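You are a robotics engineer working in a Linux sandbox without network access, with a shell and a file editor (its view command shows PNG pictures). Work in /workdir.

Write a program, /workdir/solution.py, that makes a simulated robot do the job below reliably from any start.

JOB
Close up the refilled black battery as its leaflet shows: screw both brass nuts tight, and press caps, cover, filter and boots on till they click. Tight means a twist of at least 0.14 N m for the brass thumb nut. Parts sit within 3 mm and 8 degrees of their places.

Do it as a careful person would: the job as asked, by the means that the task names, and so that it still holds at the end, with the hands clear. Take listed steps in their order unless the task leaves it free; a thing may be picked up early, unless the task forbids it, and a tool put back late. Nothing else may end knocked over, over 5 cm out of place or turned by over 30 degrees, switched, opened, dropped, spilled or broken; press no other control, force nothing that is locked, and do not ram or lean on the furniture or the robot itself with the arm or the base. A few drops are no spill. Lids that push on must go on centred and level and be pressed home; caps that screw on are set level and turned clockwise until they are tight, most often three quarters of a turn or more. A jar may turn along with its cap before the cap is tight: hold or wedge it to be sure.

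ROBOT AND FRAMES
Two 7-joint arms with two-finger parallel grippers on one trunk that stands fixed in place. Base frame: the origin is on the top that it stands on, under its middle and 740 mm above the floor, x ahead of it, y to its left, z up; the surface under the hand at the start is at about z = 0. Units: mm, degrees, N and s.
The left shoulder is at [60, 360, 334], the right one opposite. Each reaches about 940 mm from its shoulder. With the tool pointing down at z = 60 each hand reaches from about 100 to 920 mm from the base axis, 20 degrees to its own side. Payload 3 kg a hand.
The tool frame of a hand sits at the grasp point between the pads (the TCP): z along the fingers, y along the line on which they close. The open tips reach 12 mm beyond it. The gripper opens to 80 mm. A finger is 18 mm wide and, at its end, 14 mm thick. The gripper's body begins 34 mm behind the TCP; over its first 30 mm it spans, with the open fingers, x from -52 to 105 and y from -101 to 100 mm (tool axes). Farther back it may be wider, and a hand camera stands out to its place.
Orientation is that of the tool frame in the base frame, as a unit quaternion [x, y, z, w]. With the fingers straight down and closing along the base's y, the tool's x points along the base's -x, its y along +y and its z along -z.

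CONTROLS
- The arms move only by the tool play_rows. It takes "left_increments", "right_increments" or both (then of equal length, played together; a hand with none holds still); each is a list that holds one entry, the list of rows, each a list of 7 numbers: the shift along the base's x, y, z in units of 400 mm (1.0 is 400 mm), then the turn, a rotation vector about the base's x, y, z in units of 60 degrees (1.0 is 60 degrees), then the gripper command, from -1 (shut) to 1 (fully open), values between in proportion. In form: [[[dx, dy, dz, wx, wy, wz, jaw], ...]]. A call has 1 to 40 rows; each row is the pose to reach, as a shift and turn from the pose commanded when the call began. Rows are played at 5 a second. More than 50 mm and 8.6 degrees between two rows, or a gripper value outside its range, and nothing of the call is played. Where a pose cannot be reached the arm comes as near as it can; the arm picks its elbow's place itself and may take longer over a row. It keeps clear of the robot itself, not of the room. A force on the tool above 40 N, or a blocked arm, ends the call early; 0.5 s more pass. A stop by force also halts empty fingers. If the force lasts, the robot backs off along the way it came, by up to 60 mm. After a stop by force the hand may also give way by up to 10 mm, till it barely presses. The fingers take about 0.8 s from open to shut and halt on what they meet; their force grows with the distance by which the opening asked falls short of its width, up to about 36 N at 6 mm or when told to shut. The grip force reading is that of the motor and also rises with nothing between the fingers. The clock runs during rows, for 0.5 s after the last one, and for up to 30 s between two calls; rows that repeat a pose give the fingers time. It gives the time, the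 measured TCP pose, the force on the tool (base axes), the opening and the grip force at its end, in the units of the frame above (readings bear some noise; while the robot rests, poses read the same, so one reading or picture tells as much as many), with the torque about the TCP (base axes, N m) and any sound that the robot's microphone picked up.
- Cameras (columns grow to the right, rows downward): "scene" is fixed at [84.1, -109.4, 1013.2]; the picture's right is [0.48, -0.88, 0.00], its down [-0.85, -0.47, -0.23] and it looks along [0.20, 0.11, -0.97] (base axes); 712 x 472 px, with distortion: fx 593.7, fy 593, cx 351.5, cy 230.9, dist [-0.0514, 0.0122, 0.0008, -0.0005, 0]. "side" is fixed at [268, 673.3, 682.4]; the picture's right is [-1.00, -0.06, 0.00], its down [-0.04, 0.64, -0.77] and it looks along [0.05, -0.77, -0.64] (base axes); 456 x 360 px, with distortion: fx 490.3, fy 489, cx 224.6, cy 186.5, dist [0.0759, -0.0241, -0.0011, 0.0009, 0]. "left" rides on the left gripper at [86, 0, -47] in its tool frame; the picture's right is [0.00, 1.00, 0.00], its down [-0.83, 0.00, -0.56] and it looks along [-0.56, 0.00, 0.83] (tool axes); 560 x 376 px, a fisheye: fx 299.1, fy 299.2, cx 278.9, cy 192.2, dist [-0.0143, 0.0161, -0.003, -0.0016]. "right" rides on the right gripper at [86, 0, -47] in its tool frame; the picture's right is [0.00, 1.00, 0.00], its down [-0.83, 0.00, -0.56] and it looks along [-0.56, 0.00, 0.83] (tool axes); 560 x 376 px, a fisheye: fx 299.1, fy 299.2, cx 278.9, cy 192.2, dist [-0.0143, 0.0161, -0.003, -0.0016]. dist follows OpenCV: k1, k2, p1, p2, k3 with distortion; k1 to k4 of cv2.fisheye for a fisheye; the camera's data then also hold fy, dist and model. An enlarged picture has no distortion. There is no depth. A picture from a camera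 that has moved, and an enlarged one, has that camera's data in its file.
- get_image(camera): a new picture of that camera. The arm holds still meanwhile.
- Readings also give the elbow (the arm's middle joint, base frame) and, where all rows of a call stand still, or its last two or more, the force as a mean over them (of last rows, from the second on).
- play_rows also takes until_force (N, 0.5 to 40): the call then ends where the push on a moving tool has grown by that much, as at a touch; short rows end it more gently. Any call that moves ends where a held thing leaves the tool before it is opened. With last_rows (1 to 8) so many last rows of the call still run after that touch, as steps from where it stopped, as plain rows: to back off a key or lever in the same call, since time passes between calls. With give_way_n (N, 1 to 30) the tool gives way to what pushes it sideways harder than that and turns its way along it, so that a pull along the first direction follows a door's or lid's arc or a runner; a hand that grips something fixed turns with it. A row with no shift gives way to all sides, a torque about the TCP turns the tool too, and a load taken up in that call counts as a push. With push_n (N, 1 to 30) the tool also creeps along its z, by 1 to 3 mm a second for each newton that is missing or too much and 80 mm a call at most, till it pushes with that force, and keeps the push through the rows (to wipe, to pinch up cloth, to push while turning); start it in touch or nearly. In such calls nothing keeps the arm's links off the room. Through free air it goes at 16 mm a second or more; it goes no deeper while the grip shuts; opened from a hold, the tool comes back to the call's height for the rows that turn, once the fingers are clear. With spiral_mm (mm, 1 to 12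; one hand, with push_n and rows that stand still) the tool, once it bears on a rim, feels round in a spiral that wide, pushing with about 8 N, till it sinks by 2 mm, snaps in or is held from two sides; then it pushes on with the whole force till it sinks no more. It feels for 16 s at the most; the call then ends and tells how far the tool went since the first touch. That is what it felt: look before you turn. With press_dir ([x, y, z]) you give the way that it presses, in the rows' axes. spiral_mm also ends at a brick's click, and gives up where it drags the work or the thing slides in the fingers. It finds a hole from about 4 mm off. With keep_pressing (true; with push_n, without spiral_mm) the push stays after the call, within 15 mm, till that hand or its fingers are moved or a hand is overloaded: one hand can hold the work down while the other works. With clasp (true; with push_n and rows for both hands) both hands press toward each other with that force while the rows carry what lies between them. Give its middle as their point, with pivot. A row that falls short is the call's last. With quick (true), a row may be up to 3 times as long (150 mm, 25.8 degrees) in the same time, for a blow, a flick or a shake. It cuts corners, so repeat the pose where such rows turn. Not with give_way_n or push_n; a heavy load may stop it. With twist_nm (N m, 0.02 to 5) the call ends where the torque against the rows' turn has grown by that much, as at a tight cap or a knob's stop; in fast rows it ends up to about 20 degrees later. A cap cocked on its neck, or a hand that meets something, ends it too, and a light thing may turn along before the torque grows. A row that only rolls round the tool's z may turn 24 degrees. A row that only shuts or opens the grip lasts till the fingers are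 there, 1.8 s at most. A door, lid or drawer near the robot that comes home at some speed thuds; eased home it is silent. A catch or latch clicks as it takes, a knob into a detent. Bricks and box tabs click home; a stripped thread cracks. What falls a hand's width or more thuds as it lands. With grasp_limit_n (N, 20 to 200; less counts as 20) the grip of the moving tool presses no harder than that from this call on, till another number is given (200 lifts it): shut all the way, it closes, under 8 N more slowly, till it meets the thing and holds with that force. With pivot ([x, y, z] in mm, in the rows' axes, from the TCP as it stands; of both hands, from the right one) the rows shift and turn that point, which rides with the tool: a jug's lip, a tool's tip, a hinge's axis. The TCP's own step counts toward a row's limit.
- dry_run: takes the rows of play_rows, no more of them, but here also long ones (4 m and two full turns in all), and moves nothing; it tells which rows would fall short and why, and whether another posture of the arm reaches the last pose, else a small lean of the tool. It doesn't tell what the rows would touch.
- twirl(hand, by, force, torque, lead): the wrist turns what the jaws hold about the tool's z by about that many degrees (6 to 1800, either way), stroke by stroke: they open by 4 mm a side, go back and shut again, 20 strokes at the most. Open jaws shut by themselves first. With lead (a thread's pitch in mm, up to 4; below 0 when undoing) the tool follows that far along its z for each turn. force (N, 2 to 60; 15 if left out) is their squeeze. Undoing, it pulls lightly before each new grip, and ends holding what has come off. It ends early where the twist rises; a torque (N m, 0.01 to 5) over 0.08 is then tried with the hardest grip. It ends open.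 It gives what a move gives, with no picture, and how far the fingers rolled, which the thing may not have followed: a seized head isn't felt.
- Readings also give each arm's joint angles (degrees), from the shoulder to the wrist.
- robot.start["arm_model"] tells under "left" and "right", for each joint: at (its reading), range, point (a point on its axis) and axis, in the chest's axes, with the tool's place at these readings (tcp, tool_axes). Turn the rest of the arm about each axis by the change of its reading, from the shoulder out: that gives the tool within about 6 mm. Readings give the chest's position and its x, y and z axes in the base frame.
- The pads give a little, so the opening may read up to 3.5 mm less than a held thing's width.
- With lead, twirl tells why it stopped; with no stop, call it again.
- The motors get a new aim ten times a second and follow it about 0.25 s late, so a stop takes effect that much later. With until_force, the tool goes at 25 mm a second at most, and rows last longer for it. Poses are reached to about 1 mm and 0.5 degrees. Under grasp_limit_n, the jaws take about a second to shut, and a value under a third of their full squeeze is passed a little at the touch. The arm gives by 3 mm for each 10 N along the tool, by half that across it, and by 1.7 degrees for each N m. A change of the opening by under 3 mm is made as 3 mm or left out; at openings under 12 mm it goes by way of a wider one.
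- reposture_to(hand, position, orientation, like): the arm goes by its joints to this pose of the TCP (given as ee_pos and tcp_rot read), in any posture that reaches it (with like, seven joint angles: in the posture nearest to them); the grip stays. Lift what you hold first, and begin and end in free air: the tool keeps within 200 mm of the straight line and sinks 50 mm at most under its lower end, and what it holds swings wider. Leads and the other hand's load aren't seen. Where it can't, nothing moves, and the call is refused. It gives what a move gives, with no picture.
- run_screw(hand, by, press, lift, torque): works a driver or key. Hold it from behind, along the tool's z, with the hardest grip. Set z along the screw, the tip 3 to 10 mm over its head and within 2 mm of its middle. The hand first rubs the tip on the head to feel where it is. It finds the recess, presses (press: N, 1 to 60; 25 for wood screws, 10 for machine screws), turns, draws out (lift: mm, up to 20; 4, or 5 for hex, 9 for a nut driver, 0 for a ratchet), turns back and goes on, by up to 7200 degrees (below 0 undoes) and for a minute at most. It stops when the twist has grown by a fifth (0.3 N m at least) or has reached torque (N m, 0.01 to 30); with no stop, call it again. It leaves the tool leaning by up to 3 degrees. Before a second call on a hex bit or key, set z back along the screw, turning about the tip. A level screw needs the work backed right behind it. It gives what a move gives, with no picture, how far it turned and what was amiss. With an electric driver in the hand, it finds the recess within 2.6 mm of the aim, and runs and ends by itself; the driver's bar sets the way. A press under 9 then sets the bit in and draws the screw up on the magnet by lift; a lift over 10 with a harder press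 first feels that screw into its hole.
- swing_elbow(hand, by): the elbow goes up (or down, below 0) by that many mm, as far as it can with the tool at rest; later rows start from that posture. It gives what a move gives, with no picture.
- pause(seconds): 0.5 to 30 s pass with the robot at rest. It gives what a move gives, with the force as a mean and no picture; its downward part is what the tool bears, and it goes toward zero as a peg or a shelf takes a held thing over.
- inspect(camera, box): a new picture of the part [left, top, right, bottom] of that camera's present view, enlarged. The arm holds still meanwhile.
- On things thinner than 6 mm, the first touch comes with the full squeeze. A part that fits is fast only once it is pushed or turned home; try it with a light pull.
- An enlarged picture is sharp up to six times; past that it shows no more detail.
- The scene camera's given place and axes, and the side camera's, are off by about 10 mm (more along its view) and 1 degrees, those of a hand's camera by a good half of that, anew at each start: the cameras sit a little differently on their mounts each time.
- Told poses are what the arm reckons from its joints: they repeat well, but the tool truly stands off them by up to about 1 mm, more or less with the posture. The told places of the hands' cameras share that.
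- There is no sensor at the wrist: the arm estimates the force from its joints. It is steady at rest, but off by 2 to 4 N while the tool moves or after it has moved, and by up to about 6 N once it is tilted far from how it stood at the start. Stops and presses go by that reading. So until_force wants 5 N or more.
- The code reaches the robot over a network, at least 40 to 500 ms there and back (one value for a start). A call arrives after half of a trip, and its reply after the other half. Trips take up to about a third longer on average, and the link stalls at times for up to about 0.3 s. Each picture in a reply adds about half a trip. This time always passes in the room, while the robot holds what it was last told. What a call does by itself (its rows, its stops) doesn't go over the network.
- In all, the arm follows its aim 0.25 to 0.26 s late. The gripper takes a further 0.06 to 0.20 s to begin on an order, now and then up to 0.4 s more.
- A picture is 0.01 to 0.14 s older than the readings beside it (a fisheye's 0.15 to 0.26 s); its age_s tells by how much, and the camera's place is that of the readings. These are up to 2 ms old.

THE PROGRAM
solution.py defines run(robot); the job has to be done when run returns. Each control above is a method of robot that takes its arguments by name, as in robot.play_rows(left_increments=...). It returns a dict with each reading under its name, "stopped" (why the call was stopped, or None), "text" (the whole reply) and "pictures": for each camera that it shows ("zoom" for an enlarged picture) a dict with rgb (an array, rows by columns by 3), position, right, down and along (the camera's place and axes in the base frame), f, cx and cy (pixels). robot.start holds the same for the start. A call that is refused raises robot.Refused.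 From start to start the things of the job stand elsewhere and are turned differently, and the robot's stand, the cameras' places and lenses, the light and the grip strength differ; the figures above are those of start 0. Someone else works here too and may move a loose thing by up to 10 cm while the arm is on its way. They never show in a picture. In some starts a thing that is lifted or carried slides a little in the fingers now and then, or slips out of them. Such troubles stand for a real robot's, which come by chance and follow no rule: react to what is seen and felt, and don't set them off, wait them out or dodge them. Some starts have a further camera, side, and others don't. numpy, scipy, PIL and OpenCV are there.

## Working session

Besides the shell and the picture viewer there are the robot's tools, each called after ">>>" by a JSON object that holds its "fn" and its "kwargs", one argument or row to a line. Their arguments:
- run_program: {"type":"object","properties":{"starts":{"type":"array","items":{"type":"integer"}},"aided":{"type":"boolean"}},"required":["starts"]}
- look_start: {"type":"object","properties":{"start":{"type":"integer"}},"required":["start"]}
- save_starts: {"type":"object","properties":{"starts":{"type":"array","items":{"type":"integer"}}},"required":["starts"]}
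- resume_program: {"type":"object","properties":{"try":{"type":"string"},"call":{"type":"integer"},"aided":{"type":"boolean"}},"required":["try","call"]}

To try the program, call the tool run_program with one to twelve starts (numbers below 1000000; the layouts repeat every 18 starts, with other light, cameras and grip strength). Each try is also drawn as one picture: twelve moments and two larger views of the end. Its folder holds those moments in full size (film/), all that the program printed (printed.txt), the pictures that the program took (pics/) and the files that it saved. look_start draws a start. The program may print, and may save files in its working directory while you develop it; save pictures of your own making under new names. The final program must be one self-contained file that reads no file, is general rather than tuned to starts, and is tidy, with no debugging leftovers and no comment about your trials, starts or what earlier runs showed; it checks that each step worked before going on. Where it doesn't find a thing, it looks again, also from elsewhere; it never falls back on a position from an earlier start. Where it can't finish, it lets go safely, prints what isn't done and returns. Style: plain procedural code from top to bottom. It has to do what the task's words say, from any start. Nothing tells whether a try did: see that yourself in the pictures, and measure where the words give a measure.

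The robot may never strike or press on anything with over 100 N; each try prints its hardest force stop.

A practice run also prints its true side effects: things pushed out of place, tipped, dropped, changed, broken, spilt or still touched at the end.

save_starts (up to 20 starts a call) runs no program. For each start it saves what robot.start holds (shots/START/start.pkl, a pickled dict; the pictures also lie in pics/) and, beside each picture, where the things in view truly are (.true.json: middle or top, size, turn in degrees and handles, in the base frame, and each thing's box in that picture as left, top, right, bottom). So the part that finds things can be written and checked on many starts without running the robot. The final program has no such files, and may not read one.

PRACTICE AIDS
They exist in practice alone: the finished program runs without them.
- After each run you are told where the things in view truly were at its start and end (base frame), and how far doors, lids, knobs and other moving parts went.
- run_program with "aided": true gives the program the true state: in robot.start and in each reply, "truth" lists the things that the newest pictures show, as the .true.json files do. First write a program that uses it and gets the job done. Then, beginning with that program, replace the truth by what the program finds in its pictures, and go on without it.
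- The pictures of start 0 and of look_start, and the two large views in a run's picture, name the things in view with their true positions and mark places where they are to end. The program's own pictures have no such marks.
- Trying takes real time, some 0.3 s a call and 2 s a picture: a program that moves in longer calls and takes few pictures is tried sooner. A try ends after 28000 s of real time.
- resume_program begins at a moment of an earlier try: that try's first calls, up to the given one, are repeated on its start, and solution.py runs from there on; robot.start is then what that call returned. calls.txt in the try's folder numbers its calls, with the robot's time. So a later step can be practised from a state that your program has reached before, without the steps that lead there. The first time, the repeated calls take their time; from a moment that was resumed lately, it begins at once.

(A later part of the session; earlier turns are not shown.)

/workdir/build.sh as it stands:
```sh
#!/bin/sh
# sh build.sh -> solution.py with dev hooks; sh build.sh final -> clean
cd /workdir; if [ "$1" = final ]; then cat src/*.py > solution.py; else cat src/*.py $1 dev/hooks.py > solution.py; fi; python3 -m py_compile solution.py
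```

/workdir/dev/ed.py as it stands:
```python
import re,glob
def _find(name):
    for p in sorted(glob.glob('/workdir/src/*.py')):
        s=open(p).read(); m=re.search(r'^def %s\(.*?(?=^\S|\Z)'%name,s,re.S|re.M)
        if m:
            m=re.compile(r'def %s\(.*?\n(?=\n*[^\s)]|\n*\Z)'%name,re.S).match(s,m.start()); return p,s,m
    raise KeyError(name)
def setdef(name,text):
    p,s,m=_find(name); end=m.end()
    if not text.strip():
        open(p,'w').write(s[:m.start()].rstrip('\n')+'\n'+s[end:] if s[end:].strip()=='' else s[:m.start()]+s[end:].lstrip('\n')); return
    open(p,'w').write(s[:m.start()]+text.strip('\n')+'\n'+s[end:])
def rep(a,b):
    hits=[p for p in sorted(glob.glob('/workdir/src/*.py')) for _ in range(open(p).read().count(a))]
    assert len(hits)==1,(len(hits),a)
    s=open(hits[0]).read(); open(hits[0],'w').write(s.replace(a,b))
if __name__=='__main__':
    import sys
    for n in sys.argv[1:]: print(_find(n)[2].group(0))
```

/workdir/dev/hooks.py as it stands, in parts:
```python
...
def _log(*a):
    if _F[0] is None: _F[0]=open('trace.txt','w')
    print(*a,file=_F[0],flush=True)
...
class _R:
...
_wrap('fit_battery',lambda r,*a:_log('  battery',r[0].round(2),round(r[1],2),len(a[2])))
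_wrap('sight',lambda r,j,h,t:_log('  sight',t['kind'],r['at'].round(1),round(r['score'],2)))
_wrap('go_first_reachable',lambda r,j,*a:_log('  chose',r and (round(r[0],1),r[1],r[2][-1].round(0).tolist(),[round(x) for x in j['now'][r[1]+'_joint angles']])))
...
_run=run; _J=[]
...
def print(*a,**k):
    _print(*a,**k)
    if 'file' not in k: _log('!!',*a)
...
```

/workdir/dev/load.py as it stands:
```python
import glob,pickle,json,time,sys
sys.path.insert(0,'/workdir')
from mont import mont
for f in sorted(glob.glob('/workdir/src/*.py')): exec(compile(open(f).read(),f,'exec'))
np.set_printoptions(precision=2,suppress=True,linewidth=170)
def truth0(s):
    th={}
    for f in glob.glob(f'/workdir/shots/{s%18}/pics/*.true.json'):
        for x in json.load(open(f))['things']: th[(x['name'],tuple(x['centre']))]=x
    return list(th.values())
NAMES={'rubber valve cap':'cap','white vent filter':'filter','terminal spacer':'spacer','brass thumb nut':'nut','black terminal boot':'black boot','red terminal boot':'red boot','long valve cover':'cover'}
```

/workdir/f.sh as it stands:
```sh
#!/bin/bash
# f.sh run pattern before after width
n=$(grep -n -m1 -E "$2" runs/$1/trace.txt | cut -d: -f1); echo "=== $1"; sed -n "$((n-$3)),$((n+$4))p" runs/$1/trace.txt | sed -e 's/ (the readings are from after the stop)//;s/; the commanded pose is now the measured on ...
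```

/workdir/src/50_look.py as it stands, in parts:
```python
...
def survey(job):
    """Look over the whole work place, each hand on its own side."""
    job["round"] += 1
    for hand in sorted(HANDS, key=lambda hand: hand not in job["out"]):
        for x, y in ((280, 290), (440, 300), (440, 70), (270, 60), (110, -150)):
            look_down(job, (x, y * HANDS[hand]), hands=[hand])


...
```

>>> {"fn": "run_program", "kwargs": {
  "starts": [31,49,26,40,42,45,46,48,50],
  "aided": true
}}

```text
start 31: the program crashed; ended at 89 s after 69 calls; force stops 0; side effects: none; picture: runs/026_start31/film.png
truly, at the start (base frame, mm): refilled battery middle [301.0, -122.0, 58.0], turned 8.0 degrees; terminal spacer middle [233.0, 101.0, 5.0], turned 28.0 degrees; terminal spacer middle [193.0, -184.0, 5.0], turned -56.0 degrees; rubber valve cap middle [237.0, 141.0, 6.0], turned -43.0 degrees; rubber valve cap middle [407.0, 138.0, 6.0], turned 178.0 degrees; rubber valve cap middle [143.0, 68.0, 6.0], turned 12.0 degrees; rubber valve cap middle [397.0, 179.0, 6.0], turned 169.0 degrees; rubber valve cap middle [278.0, 236.0, 6.0], turned -15.0 degrees; rubber valve cap middle [43.0, 75.0, 6.0], turned -73.0 degrees; long valve cover middle [385.0, 37.0, 7.0], turned -94.0 degrees; white vent filter middle [374.0, -253.0, 9.0], turned -80.0 degrees; brass thumb nut middle [424.0, -231.0, 6.0], turned 165.0 degrees; brass thumb nut middle [316.0, -246.0, 6.0], turned 141.0 degrees; red terminal boot middle [282.0, 36.0, 15.0], turned 128.0 degrees; black terminal boot middle [287.0, -38.0, 15.0], turned 81.0 degrees; plate pack middle [371.0, -316.0, 60.0], turned -90.0 degrees
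truly, at the end (base frame, mm): refilled battery middle [301.0, -122.0, 58.0], turned 8.0 degrees; terminal spacer middle [233.0, 101.0, 5.0], turned 28.0 degrees; terminal spacer middle [193.0, -184.0, 5.0], turned -56.0 degrees; rubber valve cap middle [237.0, 141.0, 6.0], turned -43.0 degrees; rubber valve cap middle [407.0, 138.0, 6.0], turned 178.0 degrees; rubber valve cap middle [143.0, 68.0, 6.0], turned 12.0 degrees; rubber valve cap middle [397.0, 179.0, 6.0], turned 169.0 degrees; rubber valve cap middle [278.0, 236.0, 6.0], turned -15.0 degrees; rubber valve cap middle [43.0, 75.0, 6.0], turned -73.0 degrees; long valve cover middle [385.0, 37.0, 7.0], turned -94.0 degrees; white vent filter middle [374.0, -253.0, 9.0], turned -80.0 degrees; brass thumb nut middle [424.0, -231.0, 6.0], turned 165.0 degrees; brass thumb nut middle [316.0, -246.0, 6.0], turned 141.0 degrees; red terminal boot middle [282.0, 36.0, 15.0], turned 128.0 degrees; black terminal boot middle [287.0, -38.0, 15.0], turned 81.0 degrees; corroded battery middle [268.0, 345.0, 53.0], turned -96.0 degrees
Traceback (most recent call last):
  File "solution.py", line 1856, in run
    try: _run(_R(robot))
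         ~~~~^^^^^^^^^^^
  File "solution.py", line 1795, in run
    if not do_step(job, step):
           ~~~~~~~^^^^^^^^^^^
  File "solution.py", line 1837, in w
    r=f(*a,**k); after(r,*a); return r
  File "solution.py", line 1751, in do_step
    fit_part(job, step, clicks)
    ~~~~~~~~^^^^^^^^^^^^^^^^^^^
  File "solution.py", line 1701, in fit_part
    set_on(job, step)
    ~~~~~~^^^^^^^^^^^
  File "solution.py", line 1680, in set_on
    fetch(job, kind, *seat_grips(job, step))
    ~~~~~^^^^^^^^^^^^^^^^^^^^^^^^^^^^^^^^^^^
  File "solution.py", line 1470, in fetch
    return pick_up(job, chosen)
  File "solution.py", line 1270, in pick_up
    thing.update(sight(job, hand, thing, "lean" in thing))
                 ~~~~~^^^^^^^^^^^^^^^^^^^^^^^^^^^^^^^^^^^
  File "solution.py", line 1837, in w
    r=f(*a,**k); after(r,*a); return r
                 ~~~~~^^^^^^
TypeError: <lambda>() takes 4 positional arguments but 5 were given

start 49: the program crashed; ended at 93 s after 69 calls; force stops 0; side effects: none; picture: runs/026_start49/film.png
truly, at the start (base frame, mm): refilled battery middle [301.0, -122.0, 58.0], turned 8.0 degrees; terminal spacer middle [233.0, 101.0, 5.0], turned 28.0 degrees; terminal spacer middle [193.0, -184.0, 5.0], turned -56.0 degrees; rubber valve cap middle [237.0, 141.0, 6.0], turned -43.0 degrees; rubber valve cap middle [407.0, 138.0, 6.0], turned 178.0 degrees; rubber valve cap middle [143.0, 68.0, 6.0], turned 12.0 degrees; rubber valve cap middle [397.0, 179.0, 6.0], turned 169.0 degrees; rubber valve cap middle [278.0, 236.0, 6.0], turned -15.0 degrees; rubber valve cap middle [43.0, 75.0, 6.0], turned -73.0 degrees; long valve cover middle [385.0, 37.0, 7.0], turned -94.0 degrees; white vent filter middle [374.0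, -253.0, 9.0], turned -80.0 degrees; brass thumb nut middle [424.0, -231.0, 6.0], turned 165.0 degrees; brass thumb nut middle [316.0, -246.0, 6.0], turned 141.0 degrees; red terminal boot middle [282.0, 36.0, 15.0], turned 128.0 degrees; black terminal boot middle [287.0, -38.0, 15.0], turned 81.0 degrees; leaflet middle [569.0, -62.0, 133.0], turned -95.0 degrees
truly, at the end (base frame, mm): refilled battery middle [301.0, -122.0, 58.0], turned 8.0 degrees; terminal spacer middle [233.0, 101.0, 5.0], turned 28.0 degrees; terminal spacer middle [193.0, -184.0, 5.0], turned -56.0 degrees; rubber valve cap middle [237.0, 141.0, 6.0], turned -43.0 degrees; rubber valve cap middle [407.0, 138.0, 6.0], turned 178.0 degrees; rubber valve cap middle [143.0, 68.0, 6.0], turned 12.0 degrees; rubber valve cap middle [397.0, 179.0, 6.0], turned 169.0 degrees; rubber valve cap middle [278.0, 236.0, 6.0], turned -15.0 degrees; rubber valve cap middle [43.0, 75.0, 6.0], turned -73.0 degrees; long valve cover middle [385.0, 37.0, 7.0], turned -94.0 degrees; white vent filter middle [374.0, -253.0, 9.0], turned -80.0 degrees; brass thumb nut middle [424.0, -231.0, 6.0], turned 165.0 degrees; brass thumb nut middle [316.0, -246.0, 6.0], turned 141.0 degrees; red terminal boot middle [282.0, 36.0, 15.0], turned 128.0 degrees; black terminal boot middle [287.0, -38.0, 15.0], turned 81.0 degrees; corroded battery middle [268.0, 345.0, 53.0], turned -96.0 degrees
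Traceback (most recent call last):
  File "solution.py", line 1856, in run
    try: _run(_R(robot))
         ~~~~^^^^^^^^^^^
  File "solution.py", line 1795, in run
    if not do_step(job, step):
           ~~~~~~~^^^^^^^^^^^
  File "solution.py", line 1837, in w
    r=f(*a,**k); after(r,*a); return r
  File "solution.py", line 1751, in do_step
    fit_part(job, step, clicks)
    ~~~~~~~~^^^^^^^^^^^^^^^^^^^
  File "solution.py", line 1701, in fit_part
    set_on(job, step)
    ~~~~~~^^^^^^^^^^^
  File "solution.py", line 1680, in set_on
    fetch(job, kind, *seat_grips(job, step))
    ~~~~~^^^^^^^^^^^^^^^^^^^^^^^^^^^^^^^^^^^
  File "solution.py", line 1470, in fetch
    return pick_up(job, chosen)
  File "solution.py", line 1270, in pick_up
    thing.update(sight(job, hand, thing, "lean" in thing))
                 ~~~~~^^^^^^^^^^^^^^^^^^^^^^^^^^^^^^^^^^^
  File "solution.py", line 1837, in w
    r=f(*a,**k); after(r,*a); return r
                 ~~~~~^^^^^^
TypeError: <lambda>() takes 4 positional arguments but 5 were given

start 26: the program crashed; ended at 83 s after 66 calls; force stops 0; side effects: none; picture: runs/026_start26/film.png
truly, at the start (base frame, mm): refilled battery middle [56.0, 160.0, 58.0], turned -121.0 degrees; terminal spacer middle [287.0, 265.0, 5.0], turned 55.0 degrees; terminal spacer middle [342.0, 361.0, 5.0], turned -16.0 degrees; rubber valve cap middle [335.0, 104.0, 6.0], turned -174.0 degrees; rubber valve cap middle [165.0, 442.0, 6.0], turned 67.0 degrees; rubber valve cap middle [73.0, 517.0, 6.0], turned 160.0 degrees; rubber valve cap middle [283.0, 332.0, 6.0], turned -34.0 degrees; rubber valve cap middle [214.0, 104.0, 6.0], turned -47.0 degrees; rubber valve cap middle [220.0, 342.0, 6.0], turned 88.0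 degrees; long valve cover middle [253.0, 472.0, 7.0], turned 90.0 degrees; white vent filter middle [224.0, 301.0, 9.0], turned 163.0 degrees; brass thumb nut middle [340.0, 402.0, 6.0], turned 33.0 degrees; brass thumb nut middle [325.0, 9.0, 6.0], turned -133.0 degrees; red terminal boot middle [382.0, 122.0, 15.0], turned 83.0 degrees; black terminal boot middle [117.0, 24.0, 15.0], turned 57.0 degrees; leaflet middle [539.0, 177.0, 133.0], turned -91.0 degrees
truly, at the end (base frame, mm): refilled battery middle [56.0, 160.0, 58.0], turned -121.0 degrees; terminal spacer middle [287.0, 265.0, 5.0], turned 55.0 degrees; terminal spacer middle [342.0, 361.0, 5.0], turned -16.0 degrees; rubber valve cap middle [335.0, 104.0, 6.0], turned -174.0 degrees; rubber valve cap middle [165.0, 442.0, 6.0], turned 67.0 degrees; rubber valve cap middle [73.0, 517.0, 6.0], turned 160.0 degrees; rubber valve cap middle [283.0, 332.0, 6.0], turned -34.0 degrees; rubber valve cap middle [214.0, 104.0, 6.0], turned -47.0 degrees; rubber valve cap middle [220.0, 342.0, 6.0], turned 88.0 degrees; long valve cover middle [253.0, 472.0, 7.0], turned 90.0 degrees; white vent filter middle [224.0, 301.0, 9.0], turned 163.0 degrees; brass thumb nut middle [340.0, 402.0, 6.0], turned 33.0 degrees; brass thumb nut middle [325.0, 9.0, 6.0], turned -133.0 degrees; red terminal boot middle [382.0, 122.0, 15.0], turned 83.0 degrees; black terminal boot middle [117.0, 24.0, 15.0], turned 57.0 degrees; plate pack middle [215.0, -66.0, 60.0], turned -90.0 degrees
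Traceback (most recent call last):
  File "solution.py", line 1856, in run
    try: _run(_R(robot))
         ~~~~^^^^^^^^^^^
  File "solution.py", line 1795, in run
    if not do_step(job, step):
           ~~~~~~~^^^^^^^^^^^
  File "solution.py", line 1837, in w
    r=f(*a,**k); after(r,*a); return r
  File "solution.py", line 1751, in do_step
    fit_part(job, step, clicks)
    ~~~~~~~~^^^^^^^^^^^^^^^^^^^
  File "solution.py", line 1701, in fit_part
    set_on(job, step)
    ~~~~~~^^^^^^^^^^^
  File "solution.py", line 1680, in set_on
    fetch(job, kind, *seat_grips(job, step))
    ~~~~~^^^^^^^^^^^^^^^^^^^^^^^^^^^^^^^^^^^
  File "solution.py", line 1470, in fetch
    return pick_up(job, chosen)
  File "solution.py", line 1270, in pick_up
    thing.update(sight(job, hand, thing, "lean" in thing))
                 ~~~~~^^^^^^^^^^^^^^^^^^^^^^^^^^^^^^^^^^^
  File "solution.py", line 1837, in w
    r=f(*a,**k); after(r,*a); return r
                 ~~~~~^^^^^^
TypeError: <lambda>() takes 4 positional arguments but 5 were given

start 40: the program crashed; ended at 85 s after 65 calls; force stops 0; side effects: none; picture: runs/026_start40/film.png
truly, at the start (base frame, mm): refilled battery middle [261.0, -30.0, 58.0], turned -101.0 degrees; terminal spacer middle [358.0, 87.0, 5.0], turned 176.0 degrees; terminal spacer middle [149.0, 8.0, 5.0], turned 50.0 degrees; rubber valve cap middle [398.0, 0.0, 6.0], turned 83.0 degrees; rubber valve cap middle [352.0, 181.0, 6.0], turned -33.0 degrees; rubber valve cap middle [398.0, 55.0, 6.0], turned 76.0 degrees; rubber valve cap middle [254.0, 138.0, 6.0], turned 163.0 degrees; rubber valve cap middle [210.0, 184.0, 6.0], turned -179.0 degrees; rubber valve cap middle [241.0, 261.0, 6.0], turned 127.0 degrees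; long valve cover middle [126.0, 198.0, 7.0], turned 89.0 degrees; white vent filter middle [432.0, 18.0, 9.0], turned 64.0 degrees; brass thumb nut middle [348.0, -47.0, 6.0], turned -102.0 degrees; brass thumb nut middle [352.0, -185.0, 6.0], turned 35.0 degrees; red terminal boot middle [130.0, -148.0, 15.0], turned 163.0 degrees; black terminal boot middle [403.0, -64.0, 15.0], turned 16.0 degrees; leaflet middle [611.0, -10.0, 133.0], turned -83.0 degrees
truly, at the end (base frame, mm): refilled battery middle [261.0, -30.0, 58.0], turned -101.0 degrees; terminal spacer middle [358.0, 87.0, 5.0], turned 176.0 degrees; terminal spacer middle [149.0, 8.0, 5.0], turned 50.0 degrees; rubber valve cap middle [398.0, 0.0, 6.0], turned 83.0 degrees; rubber valve cap middle [352.0, 181.0, 6.0], turned -33.0 degrees; rubber valve cap middle [398.0, 55.0, 6.0], turned 76.0 degrees; rubber valve cap middle [254.0, 138.0, 6.0], turned 163.0 degrees; rubber valve cap middle [210.0, 184.0, 6.0], turned -179.0 degrees; rubber valve cap middle [241.0, 261.0, 6.0], turned 127.0 degrees; long valve cover middle [126.0, 198.0, 7.0], turned 89.0 degrees; white vent filter middle [432.0, 18.0, 9.0], turned 64.0 degrees; brass thumb nut middle [348.0, -47.0, 6.0], turned -102.0 degrees; brass thumb nut middle [352.0, -185.0, 6.0], turned 35.0 degrees; red terminal boot middle [130.0, -148.0, 15.0], turned 163.0 degrees; black terminal boot middle [403.0, -64.0, 15.0], turned 16.0 degrees; corroded battery middle [268.0, 345.0, 53.0], turned -96.0 degrees
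Traceback (most recent call last):
  File "solution.py", line 1856, in run
    try: _run(_R(robot))
         ~~~~^^^^^^^^^^^
  File "solution.py", line 1795, in run
    if not do_step(job, step):
           ~~~~~~~^^^^^^^^^^^
  File "solution.py", line 1837, in w
    r=f(*a,**k); after(r,*a); return r
  File "solution.py", line 1751, in do_step
    fit_part(job, step, clicks)
    ~~~~~~~~^^^^^^^^^^^^^^^^^^^
  File "solution.py", line 1701, in fit_part
    set_on(job, step)
    ~~~~~~^^^^^^^^^^^
  File "solution.py", line 1680, in set_on
    fetch(job, kind, *seat_grips(job, step))
    ~~~~~^^^^^^^^^^^^^^^^^^^^^^^^^^^^^^^^^^^
  File "solution.py", line 1470, in fetch
    return pick_up(job, chosen)
  File "solution.py", line 1270, in pick_up
    thing.update(sight(job, hand, thing, "lean" in thing))
                 ~~~~~^^^^^^^^^^^^^^^^^^^^^^^^^^^^^^^^^^^
  File "solution.py", line 1837, in w
    r=f(*a,**k); after(r,*a); return r
                 ~~~~~^^^^^^
TypeError: <lambda>() takes 4 positional arguments but 5 were given

start 42: the program crashed; ended at 101 s after 68 calls; force stops 0; side effects: none; picture: runs/026_start42/film.png
truly, at the start (base frame, mm): refilled battery middle [323.0, 9.0, 58.0], turned 94.0 degrees; terminal spacer middle [220.0, 103.0, 5.0], turned -75.0 degrees; terminal spacer middle [414.0, 48.0, 5.0], turned -156.0 degrees; rubber valve cap middle [185.0, -53.0, 6.0], turned -152.0 degrees; rubber valve cap middle [258.0, 188.0, 6.0], turned -165.0 degrees; rubber valve cap middle [414.0, -19.0, 6.0], turned -170.0 degrees; rubber valve cap middle [349.0, -125.0, 6.0], turned 113.0 degrees; rubber valve cap middle [260.0, 229.0, 6.0], turned -25.0 degrees; rubber valve cap middle [226.0, 184.0, 6.0], turned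 84.0 degrees; long valve cover middle [405.0, 200.0, 7.0], turned -98.0 degrees; white vent filter middle [146.0, -130.0, 9.0], turned -132.0 degrees; brass thumb nut middle [462.0, 88.0, 6.0], turned -145.0 degrees; brass thumb nut middle [235.0, -168.0, 6.0], turned 104.0 degrees; red terminal boot middle [171.0, -4.0, 15.0], turned 0.0 degrees; black terminal boot middle [226.0, -28.0, 15.0], turned 165.0 degrees; plate pack middle [371.0, -316.0, 60.0], turned -90.0 degrees
truly, at the end (base frame, mm): refilled battery middle [323.0, 9.0, 58.0], turned 94.0 degrees; terminal spacer middle [220.0, 103.0, 5.0], turned -75.0 degrees; terminal spacer middle [414.0, 48.0, 5.0], turned -156.0 degrees; rubber valve cap middle [185.0, -53.0, 6.0], turned -152.0 degrees; rubber valve cap middle [258.0, 188.0, 6.0], turned -165.0 degrees; rubber valve cap middle [414.0, -19.0, 6.0], turned -170.0 degrees; rubber valve cap middle [349.0, -125.0, 6.0], turned 113.0 degrees; rubber valve cap middle [260.0, 229.0, 6.0], turned -25.0 degrees; rubber valve cap middle [226.0, 184.0, 6.0], turned 84.0 degrees; long valve cover middle [405.0, 200.0, 7.0], turned -98.0 degrees; white vent filter middle [146.0, -130.0, 9.0], turned -132.0 degrees; brass thumb nut middle [462.0, 88.0, 6.0], turned -145.0 degrees; brass thumb nut middle [235.0, -168.0, 6.0], turned 104.0 degrees; red terminal boot middle [171.0, -4.0, 15.0], turned 0.0 degrees; black terminal boot middle [226.0, -28.0, 15.0], turned 165.0 degrees; corroded battery middle [268.0, 345.0, 53.0], turned -96.0 degrees
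Traceback (most recent call last):
  File "solution.py", line 1856, in run
    try: _run(_R(robot))
         ~~~~^^^^^^^^^^^
  File "solution.py", line 1795, in run
    if not do_step(job, step):
           ~~~~~~~^^^^^^^^^^^
  File "solution.py", line 1837, in w
    r=f(*a,**k); after(r,*a); return r
  File "solution.py", line 1751, in do_step
    fit_part(job, step, clicks)
    ~~~~~~~~^^^^^^^^^^^^^^^^^^^
  File "solution.py", line 1701, in fit_part
    set_on(job, step)
    ~~~~~~^^^^^^^^^^^
  File "solution.py", line 1680, in set_on
    fetch(job, kind, *seat_grips(job, step))
    ~~~~~^^^^^^^^^^^^^^^^^^^^^^^^^^^^^^^^^^^
  File "solution.py", line 1470, in fetch
    return pick_up(job, chosen)
  File "solution.py", line 1270, in pick_up
    thing.update(sight(job, hand, thing, "lean" in thing))
                 ~~~~~^^^^^^^^^^^^^^^^^^^^^^^^^^^^^^^^^^^
  File "solution.py", line 1837, in w
    r=f(*a,**k); after(r,*a); return r
                 ~~~~~^^^^^^
TypeError: <lambda>() takes 4 positional arguments but 5 were given

start 45: the program crashed; ended at 87 s after 65 calls; force stops 0; side effects: none; picture: runs/026_start45/film.png
truly, at the start (base frame, mm): refilled battery middle [269.0, -34.0, 58.0], turned 5.0 degrees; terminal spacer middle [204.0, 49.0, 5.0], turned -171.0 degrees; terminal spacer middle [132.0, -101.0, 5.0], turned 10.0 degrees; rubber valve cap middle [204.0, 264.0, 6.0], turned 127.0 degrees; rubber valve cap middle [264.0, 326.0, 6.0], turned 94.0 degrees; rubber valve cap middle [262.0, 208.0, 6.0], turned 41.0 degrees; rubber valve cap middle [385.0, 139.0, 6.0], turned -31.0 degrees; rubber valve cap middle [72.0, 130.0, 6.0], turned -116.0 degrees; rubber valve cap middle [393.0, 69.0, 6.0], turned 40.0 degrees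; long valve cover middle [421.0, 251.0, 7.0], turned -77.0 degrees; white vent filter middle [439.0, -20.0, 9.0], turned -23.0 degrees; brass thumb nut middle [268.0, 77.0, 6.0], turned -2.0 degrees; brass thumb nut middle [181.0, 206.0, 6.0], turned 0.0 degrees; red terminal boot middle [309.0, 185.0, 15.0], turned 67.0 degrees; black terminal boot middle [128.0, 4.0, 15.0], turned 84.0 degrees; leaflet middle [582.0, 610.0, 133.0], turned -90.0 degrees
truly, at the end (base frame, mm): refilled battery middle [269.0, -34.0, 58.0], turned 5.0 degrees; terminal spacer middle [204.0, 49.0, 5.0], turned -171.0 degrees; terminal spacer middle [132.0, -101.0, 5.0], turned 10.0 degrees; rubber valve cap middle [204.0, 264.0, 6.0], turned 127.0 degrees; rubber valve cap middle [264.0, 326.0, 6.0], turned 94.0 degrees; rubber valve cap middle [262.0, 208.0, 6.0], turned 41.0 degrees; rubber valve cap middle [385.0, 139.0, 6.0], turned -31.0 degrees; rubber valve cap middle [72.0, 130.0, 6.0], turned -116.0 degrees; rubber valve cap middle [393.0, 69.0, 6.0], turned 40.0 degrees; long valve cover middle [421.0, 251.0, 7.0], turned -77.0 degrees; white vent filter middle [439.0, -20.0, 9.0], turned -23.0 degrees; brass thumb nut middle [268.0, 77.0, 6.0], turned -2.0 degrees; brass thumb nut middle [181.0, 206.0, 6.0], turned 0.0 degrees; red terminal boot middle [309.0, 185.0, 15.0], turned 67.0 degrees; black terminal boot middle [128.0, 4.0, 15.0], turned 84.0 degrees; leaflet middle [601.0, 17.0, 133.0], turned -86.0 degrees
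Traceback (most recent call last):
  File "solution.py", line 1856, in run
    try: _run(_R(robot))
         ~~~~^^^^^^^^^^^
  File "solution.py", line 1795, in run
    if not do_step(job, step):
           ~~~~~~~^^^^^^^^^^^
  File "solution.py", line 1837, in w
    r=f(*a,**k); after(r,*a); return r
  File "solution.py", line 1751, in do_step
    fit_part(job, step, clicks)
    ~~~~~~~~^^^^^^^^^^^^^^^^^^^
  File "solution.py", line 1701, in fit_part
    set_on(job, step)
    ~~~~~~^^^^^^^^^^^
  File "solution.py", line 1680, in set_on
    fetch(job, kind, *seat_grips(job, step))
    ~~~~~^^^^^^^^^^^^^^^^^^^^^^^^^^^^^^^^^^^
  File "solution.py", line 1470, in fetch
    return pick_up(job, chosen)
  File "solution.py", line 1270, in pick_up
    thing.update(sight(job, hand, thing, "lean" in thing))
                 ~~~~~^^^^^^^^^^^^^^^^^^^^^^^^^^^^^^^^^^^
  File "solution.py", line 1837, in w
    r=f(*a,**k); after(r,*a); return r
                 ~~~~~^^^^^^
TypeError: <lambda>() takes 4 positional arguments but 5 were given

start 46: the program crashed; ended at 83 s after 65 calls; force stops 0; side effects: none; picture: runs/026_start46/film.png
truly, at the start (base frame, mm): refilled battery middle [271.0, -16.0, 58.0], turned -93.0 degrees; terminal spacer middle [362.0, -16.0, 5.0], turned -106.0 degrees; terminal spacer middle [389.0, -154.0, 5.0], turned 120.0 degrees; rubber valve cap middle [283.0, -156.0, 6.0], turned -17.0 degrees; rubber valve cap middle [451.0, -34.0, 6.0], turned -140.0 degrees; rubber valve cap middle [313.0, 228.0, 6.0], turned 4.0 degrees; rubber valve cap middle [166.0, 78.0, 6.0], turned -13.0 degrees; rubber valve cap middle [177.0, -6.0, 6.0], turned -89.0 degrees; rubber valve cap middle [49.0, 149.0, 6.0], turned -163.0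 degrees; long valve cover middle [429.0, 80.0, 7.0], turned 107.0 degrees; white vent filter middle [228.0, -161.0, 9.0], turned -29.0 degrees; brass thumb nut middle [88.0, -108.0, 6.0], turned 137.0 degrees; brass thumb nut middle [376.0, -56.0, 6.0], turned -180.0 degrees; red terminal boot middle [253.0, -251.0, 15.0], turned 173.0 degrees; black terminal boot middle [451.0, -142.0, 15.0], turned -139.0 degrees; plate pack middle [371.0, -316.0, 60.0], turned -90.0 degrees
truly, at the end (base frame, mm): refilled battery middle [271.0, -16.0, 58.0], turned -93.0 degrees; terminal spacer middle [362.0, -16.0, 5.0], turned -106.0 degrees; terminal spacer middle [389.0, -154.0, 5.0], turned 120.0 degrees; rubber valve cap middle [283.0, -156.0, 6.0], turned -17.0 degrees; rubber valve cap middle [451.0, -34.0, 6.0], turned -140.0 degrees; rubber valve cap middle [313.0, 228.0, 6.0], turned 4.0 degrees; rubber valve cap middle [166.0, 78.0, 6.0], turned -13.0 degrees; rubber valve cap middle [177.0, -6.0, 6.0], turned -89.0 degrees; rubber valve cap middle [49.0, 149.0, 6.0], turned -163.0 degrees; long valve cover middle [429.0, 80.0, 7.0], turned 107.0 degrees; white vent filter middle [228.0, -161.0, 9.0], turned -29.0 degrees; brass thumb nut middle [88.0, -108.0, 6.0], turned 137.0 degrees; brass thumb nut middle [376.0, -56.0, 6.0], turned -180.0 degrees; red terminal boot middle [253.0, -251.0, 15.0], turned 173.0 degrees; black terminal boot middle [451.0, -142.0, 15.0], turned -139.0 degrees; corroded battery middle [268.0, 345.0, 53.0], turned -96.0 degrees
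Traceback (most recent call last):
  File "solution.py", line 1856, in run
    try: _run(_R(robot))
         ~~~~^^^^^^^^^^^
  File "solution.py", line 1795, in run
    if not do_step(job, step):
           ~~~~~~~^^^^^^^^^^^
  File "solution.py", line 1837, in w
    r=f(*a,**k); after(r,*a); return r
  File "solution.py", line 1751, in do_step
    fit_part(job, step, clicks)
    ~~~~~~~~^^^^^^^^^^^^^^^^^^^
  File "solution.py", line 1701, in fit_part
    set_on(job, step)
    ~~~~~~^^^^^^^^^^^
  File "solution.py", line 1680, in set_on
    fetch(job, kind, *seat_grips(job, step))
    ~~~~~^^^^^^^^^^^^^^^^^^^^^^^^^^^^^^^^^^^
  File "solution.py", line 1470, in fetch
    return pick_up(job, chosen)
  File "solution.py", line 1270, in pick_up
    thing.update(sight(job, hand, thing, "lean" in thing))
                 ~~~~~^^^^^^^^^^^^^^^^^^^^^^^^^^^^^^^^^^^
  File "solution.py", line 1837, in w
    r=f(*a,**k); after(r,*a); return r
                 ~~~~~^^^^^^
TypeError: <lambda>() takes 4 positional arguments but 5 were given

start 48: the program crashed; ended at 80 s after 65 calls; force stops 0; side effects: none; picture: runs/026_start48/film.png
truly, at the start (base frame, mm): refilled battery middle [296.0, -20.0, 58.0], turned -92.0 degrees; terminal spacer middle [217.0, 36.0, 5.0], turned -63.0 degrees; terminal spacer middle [245.0, -139.0, 5.0], turned -81.0 degrees; rubber valve cap middle [371.0, 47.0, 6.0], turned 111.0 degrees; rubber valve cap middle [464.0, -14.0, 6.0], turned 165.0 degrees; rubber valve cap middle [214.0, -55.0, 6.0], turned -36.0 degrees; rubber valve cap middle [445.0, 79.0, 6.0], turned -21.0 degrees; rubber valve cap middle [311.0, 268.0, 6.0], turned -144.0 degrees; rubber valve cap middle [212.0, 261.0, 6.0], turned -29.0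 degrees; long valve cover middle [293.0, 168.0, 7.0], turned -135.0 degrees; white vent filter middle [446.0, -203.0, 9.0], turned 153.0 degrees; brass thumb nut middle [372.0, -9.0, 6.0], turned -65.0 degrees; brass thumb nut middle [426.0, -21.0, 6.0], turned 35.0 degrees; red terminal boot middle [412.0, 162.0, 15.0], turned 41.0 degrees; black terminal boot middle [182.0, 139.0, 15.0], turned 38.0 degrees; leaflet middle [600.0, -103.0, 133.0], turned -94.0 degrees
truly, at the end (base frame, mm): refilled battery middle [296.0, -20.0, 58.0], turned -92.0 degrees; terminal spacer middle [217.0, 36.0, 5.0], turned -63.0 degrees; terminal spacer middle [245.0, -139.0, 5.0], turned -81.0 degrees; rubber valve cap middle [371.0, 47.0, 6.0], turned 111.0 degrees; rubber valve cap middle [464.0, -14.0, 6.0], turned 165.0 degrees; rubber valve cap middle [214.0, -55.0, 6.0], turned -36.0 degrees; rubber valve cap middle [445.0, 79.0, 6.0], turned -21.0 degrees; rubber valve cap middle [311.0, 268.0, 6.0], turned -144.0 degrees; rubber valve cap middle [212.0, 261.0, 6.0], turned -29.0 degrees; long valve cover middle [293.0, 168.0, 7.0], turned -135.0 degrees; white vent filter middle [446.0, -203.0, 9.0], turned 153.0 degrees; brass thumb nut middle [372.0, -9.0, 6.0], turned -65.0 degrees; brass thumb nut middle [426.0, -21.0, 6.0], turned 35.0 degrees; red terminal boot middle [412.0, 162.0, 15.0], turned 41.0 degrees; black terminal boot middle [182.0, 139.0, 15.0], turned 38.0 degrees; leaflet middle [600.0, -103.0, 133.0], turned -94.0 degrees
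Traceback (most recent call last):
  File "solution.py", line 1856, in run
    try: _run(_R(robot))
         ~~~~^^^^^^^^^^^
  File "solution.py", line 1795, in run
    if not do_step(job, step):
           ~~~~~~~^^^^^^^^^^^
  File "solution.py", line 1837, in w
    r=f(*a,**k); after(r,*a); return r
  File "solution.py", line 1751, in do_step
    fit_part(job, step, clicks)
    ~~~~~~~~^^^^^^^^^^^^^^^^^^^
  File "solution.py", line 1701, in fit_part
    set_on(job, step)
    ~~~~~~^^^^^^^^^^^
  File "solution.py", line 1680, in set_on
    fetch(job, kind, *seat_grips(job, step))
    ~~~~~^^^^^^^^^^^^^^^^^^^^^^^^^^^^^^^^^^^
  File "solution.py", line 1470, in fetch
    return pick_up(job, chosen)
  File "solution.py", line 1270, in pick_up
    thing.update(sight(job, hand, thing, "lean" in thing))
                 ~~~~~^^^^^^^^^^^^^^^^^^^^^^^^^^^^^^^^^^^
  File "solution.py", line 1837, in w
    r=f(*a,**k); after(r,*a); return r
                 ~~~~~^^^^^^
TypeError: <lambda>() takes 4 positional arguments but 5 were given

start 50: the program crashed; ended at 92 s after 67 calls; force stops 0; side effects: none; picture: runs/026_start50/film.png
truly, at the start (base frame, mm): refilled battery middle [298.0, -20.0, 58.0], turned -90.0 degrees; terminal spacer middle [219.0, 86.0, 5.0], turned 131.0 degrees; terminal spacer middle [399.0, -193.0, 5.0], turned -58.0 degrees; rubber valve cap middle [269.0, 165.0, 6.0], turned 148.0 degrees; rubber valve cap middle [235.0, 239.0, 6.0], turned -2.0 degrees; rubber valve cap middle [408.0, 26.0, 6.0], turned 53.0 degrees; rubber valve cap middle [218.0, 131.0, 6.0], turned -122.0 degrees; rubber valve cap middle [249.0, -143.0, 6.0], turned -48.0 degrees; rubber valve cap middle [435.0, 171.0, 6.0], turned 19.0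 degrees; long valve cover middle [365.0, 206.0, 7.0], turned 77.0 degrees; white vent filter middle [168.0, -90.0, 9.0], turned 133.0 degrees; brass thumb nut middle [385.0, 99.0, 6.0], turned -145.0 degrees; brass thumb nut middle [189.0, -175.0, 6.0], turned 137.0 degrees; red terminal boot middle [295.0, -180.0, 15.0], turned 78.0 degrees; black terminal boot middle [418.0, -137.0, 15.0], turned -4.0 degrees; leaflet middle [602.0, -21.0, 133.0], turned -89.0 degrees
truly, at the end (base frame, mm): refilled battery middle [298.0, -20.0, 58.0], turned -90.0 degrees; terminal spacer middle [219.0, 86.0, 5.0], turned 131.0 degrees; terminal spacer middle [399.0, -193.0, 5.0], turned -58.0 degrees; rubber valve cap middle [269.0, 165.0, 6.0], turned 148.0 degrees; rubber valve cap middle [235.0, 239.0, 6.0], turned -2.0 degrees; rubber valve cap middle [408.0, 26.0, 6.0], turned 53.0 degrees; rubber valve cap middle [218.0, 131.0, 6.0], turned -122.0 degrees; rubber valve cap middle [249.0, -143.0, 6.0], turned -48.0 degrees; rubber valve cap middle [435.0, 171.0, 6.0], turned 19.0 degrees; long valve cover middle [365.0, 206.0, 7.0], turned 77.0 degrees; white vent filter middle [168.0, -90.0, 9.0], turned 133.0 degrees; brass thumb nut middle [385.0, 99.0, 6.0], turned -145.0 degrees; brass thumb nut middle [189.0, -175.0, 6.0], turned 137.0 degrees; red terminal boot middle [295.0, -180.0, 15.0], turned 78.0 degrees; black terminal boot middle [418.0, -137.0, 15.0], turned -4.0 degrees; corroded battery middle [268.0, 345.0, 53.0], turned -96.0 degrees
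cap: stopped in row 6 (left hand): the arm was blocked (arm near the other arm); the commanded pose is now the measured one
Traceback (most recent call last):
  File "solution.py", line 1856, in run
    try: _run(_R(robot))
         ~~~~^^^^^^^^^^^
  File "solution.py", line 1795, in run
    if not do_step(job, step):
           ~~~~~~~^^^^^^^^^^^
  File "solution.py", line 1837, in w
    r=f(*a,**k); after(r,*a); return r
  File "solution.py", line 1751, in do_step
    fit_part(job, step, clicks)
    ~~~~~~~~^^^^^^^^^^^^^^^^^^^
  File "solution.py", line 1701, in fit_part
    set_on(job, step)
    ~~~~~~^^^^^^^^^^^
  File "solution.py", line 1680, in set_on
    fetch(job, kind, *seat_grips(job, step))
    ~~~~~^^^^^^^^^^^^^^^^^^^^^^^^^^^^^^^^^^^
  File "solution.py", line 1470, in fetch
    return pick_up(job, chosen)
  File "solution.py", line 1270, in pick_up
    thing.update(sight(job, hand, thing, "lean" in thing))
                 ~~~~~^^^^^^^^^^^^^^^^^^^^^^^^^^^^^^^^^^^
  File "solution.py", line 1837, in w
    r=f(*a,**k); after(r,*a); return r
                 ~~~~~^^^^^^
TypeError: <lambda>() takes 4 positional arguments but 5 were given
```

```bash
cd /workdir; python3 - <<'E'
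s=open('dev/hooks.py').read()
s=s.replace("lambda r,j,h,t:","lambda r,j,h,t,*a:")
s=s.replace("""        r=f(*a,**k); after(r,*a); return r
""","""        r=f(*a,**k)
        try: after(r,*a)
        except Exception as e: _log('hook',name,e)
        return r
""")
s=s.replace("""    try: _run(_R(robot))
""","""    try: _run(_R(robot))
    except Exception as e:
        import traceback; _log(traceback.format_exc()); print('CRASH',repr(e)[:150])
""")
open('dev/hooks.py','w').write(s)
E
sh build.sh; ./f.sh 026_start50 "blocked" 9 8 230; grep -l "was blocked" runs/*/trace.txt
```

```text
=== 026_start50
51 68.4 look_down<survey  r [480.3,-53.4,393.0] F [3.1,-0.8,2.3] w 79.9 0.0  
  chose (0.7,'right',[480.0,-54.0,393.0,22.0,34.0],[18,17,18,86,3,111,15])
  battery [297.22 -19.9   -0.03 269.98] 0.99 289
55 73.5 look_down<survey  r [306.0,-36.6,393.0] F [2.1,0.7,2.3] w 79.9 0.1  
  chose (0.4,'right',[306.0,-37.0,393.0,33.0,34.0],[23,-6,24,114,10,105,13])
  battery [297.72 -20.03  -0.11 269.95] 0.9 317
59 79.0 look_down<survey  r [152.1,157.6,393.2] F [2.8,1.2,1.4] w 79.9 0.0  
  chose (1.8,'right',[152.0,158.0,393.0,11.0,34.0],[34,5,36,106,26,89,55])
  things [('cap',434.0,172.0),('cover',365.0,212.0),('cap',269.0,165.0),('nut',384.0,100.0),('spacer',219.0,87.0),('cap',217.0,132.0),('cap',235.0,240.0),('cap',248.0,-141.0),('nut',188.0,-174.0),('spacer',399.0,-194.0),('black bo
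63 84.6 fetch  r [168.0,172.8,335.3] F [2.2,-0.9,-0.3] w 79.9 0.2  stopped in row 6: the arm was blocked (arm near the other arm)
!! cap: stopped in row 6: the arm was blocked (arm near the other arm)
65 89.8 fetch  r [217.2,131.6,85.2] F [-1.4,-0.7,0.5] w 79.9 0.0  
  chose (0.2,'right',[217.0,132.0,15.0,84.0,0.0],[39,24,31,133,-26,28,7])
66 91.3 pick_up  r [217.2,131.6,85.1] F [-1.1,-0.7,0.5] w 23.4 0.1  
cpu 23.298562496
runs/018_start12/trace.txt
runs/021_start21/trace.txt
runs/021_start29/trace.txt
runs/026_start50/trace.txt
```

```bash
cd /workdir; grep -h "was blocked" runs/018_start12/trace.txt runs/021_start2[19]/trace.txt | sed -e 's/, /,/g' | cut -c1-170; grep -h "other arm" runs/02[146]*/trace.txt | grep -c dry; grep "park" runs/026_start50/trace.txt | cut -c1-140; sed -n 62,64p runs/026_start50/calls.txt | cut -c1-200; cat dev/kin.py | head -30; ls runs/026_start50/film
```

```text
170 286.1   r [216.9,33.6,88.7] F [-0.6,1.1,2.5] Tz 0.01 w 80.0 0.0  the right forearm leant on something,up to 30 N | stopped in row 18 (right hand): the arm was blocked
!! spacer stopped in row 18 (right hand): the arm was blocked; the commanded pose is now the measured one
204 320.4 move_part<fetch  r [183.5,185.5,332.9] F [1.5,-0.4,-0.1] Tz -0.03 w 80.0 0.1  stopped in row 2 (left hand): the arm was blocked (arm near the other arm); the co
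!! cap: stopped in row 2 (left hand): the arm was blocked (arm near the other arm); the commanded pose is now the measured one
208 359.3 look_down<look_again  r [202.2,188.8,243.0] F [1.0,0.1,1.0] Tz 0.13 w 23.0 0.0  stopped in row 16 (left hand): the arm was blocked (arm near the other arm); the
!! cap: stopped in row 16 (left hand): the arm was blocked (arm near the other arm); the commanded pose is now the measured one
235
8 8.6 take_posture<park  r [440.0, -400.5, 399.4] F [-1.0, -0.7, 1.6] Tz -0.22 w 79.9 0.0  
9 12.2 take_posture<park reposture_to r [506.0, -479.8, 706.3] F [0.2, -0.6, -0.3] Tz 0.1 w 79.9 0.0  
35 46.7 take_posture<park  l [439.8, 400.1, 399.7] F [1.3, -2.0, 0.4] Tz 0.01 w 79.9 0.1  
36 50.2 take_posture<park reposture_to l [505.8, 479.7, 705.9] F [0.3, -0.4, -0.8] Tz -0.05 w 79.9 0.0  
62 82.7 s dry_run
63 84.6 s play_rows
64 85.7 s dry_run
from load import *
M=pickle.load(open('/workdir/shots/8/start.pkl','rb'))['arm_model']
def fk(hand,q,full=False):
    m=M[hand]; R=np.eye(3); t=np.zeros(3); P=[];A=[]
    for a,p,ax,qq in zip(m['at'],m['point'],m['axis'],q):
        p=np.array(p); P.append(R@p+t+[0,0,334.2]); A.append(R@unit(np.array(ax)))
        r=turn_by(unit(np.array(ax))*(qq-a)); t=t+R@(p-r@p); R=R@r
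    pos=R@m['tcp']+t+[0,0,334.2]; rot=R@np.array(m['tool_axes']).T
    return (pos,rot,np.array(P),np.array(A)) if full else (pos,rot)
def ik(hand,stance,like,w=.02):
    lo,hi=np.array(M[hand]['range']).T
    def res(q):
        p,r=fk(hand,q); return np.r_[p-stance[:3],3*Rotation.from_matrix(r@attitude(stance).T).as_rotvec(degrees=True),w*(q-like)]
    s=least_squares(res,np.clip(like,lo+1,hi-1),bounds=(lo,hi)); return s.x,np.linalg.norm(s.fun[:6])
if __name__=='__main__':
    for rest in ([420,520,560,24,0],[480,470,520,15,0],[470,450,540,13,0]):
      for like in ([-24,-25,0,105,0,100,0],[-90,15,80,100,-15,85,0],[-110,15,100,100,-15,85,0]):
        q,e=ik('left',np.array(rest,float),np.array(like,float)); print(rest,q.round(),round(e,1),fk('left',q,1)[2][3].round(),fk('right',q)[0].round())
00_0s.png
01_9s.png
02_20s.png
03_28s.png
04_33s.png
05_47s.png
06_53s.png
07_64s.png
08_71s.png
09_76s.png
10_90s.png
11_92s.png
```

```bash
cd /workdir/dev; python3 - <<'E'
from ed import *
rep("(270, 60), (110, -150))","(270, 60), (115, -125))")
E
cd ..; sh build.sh
```

```text
(no output)
```

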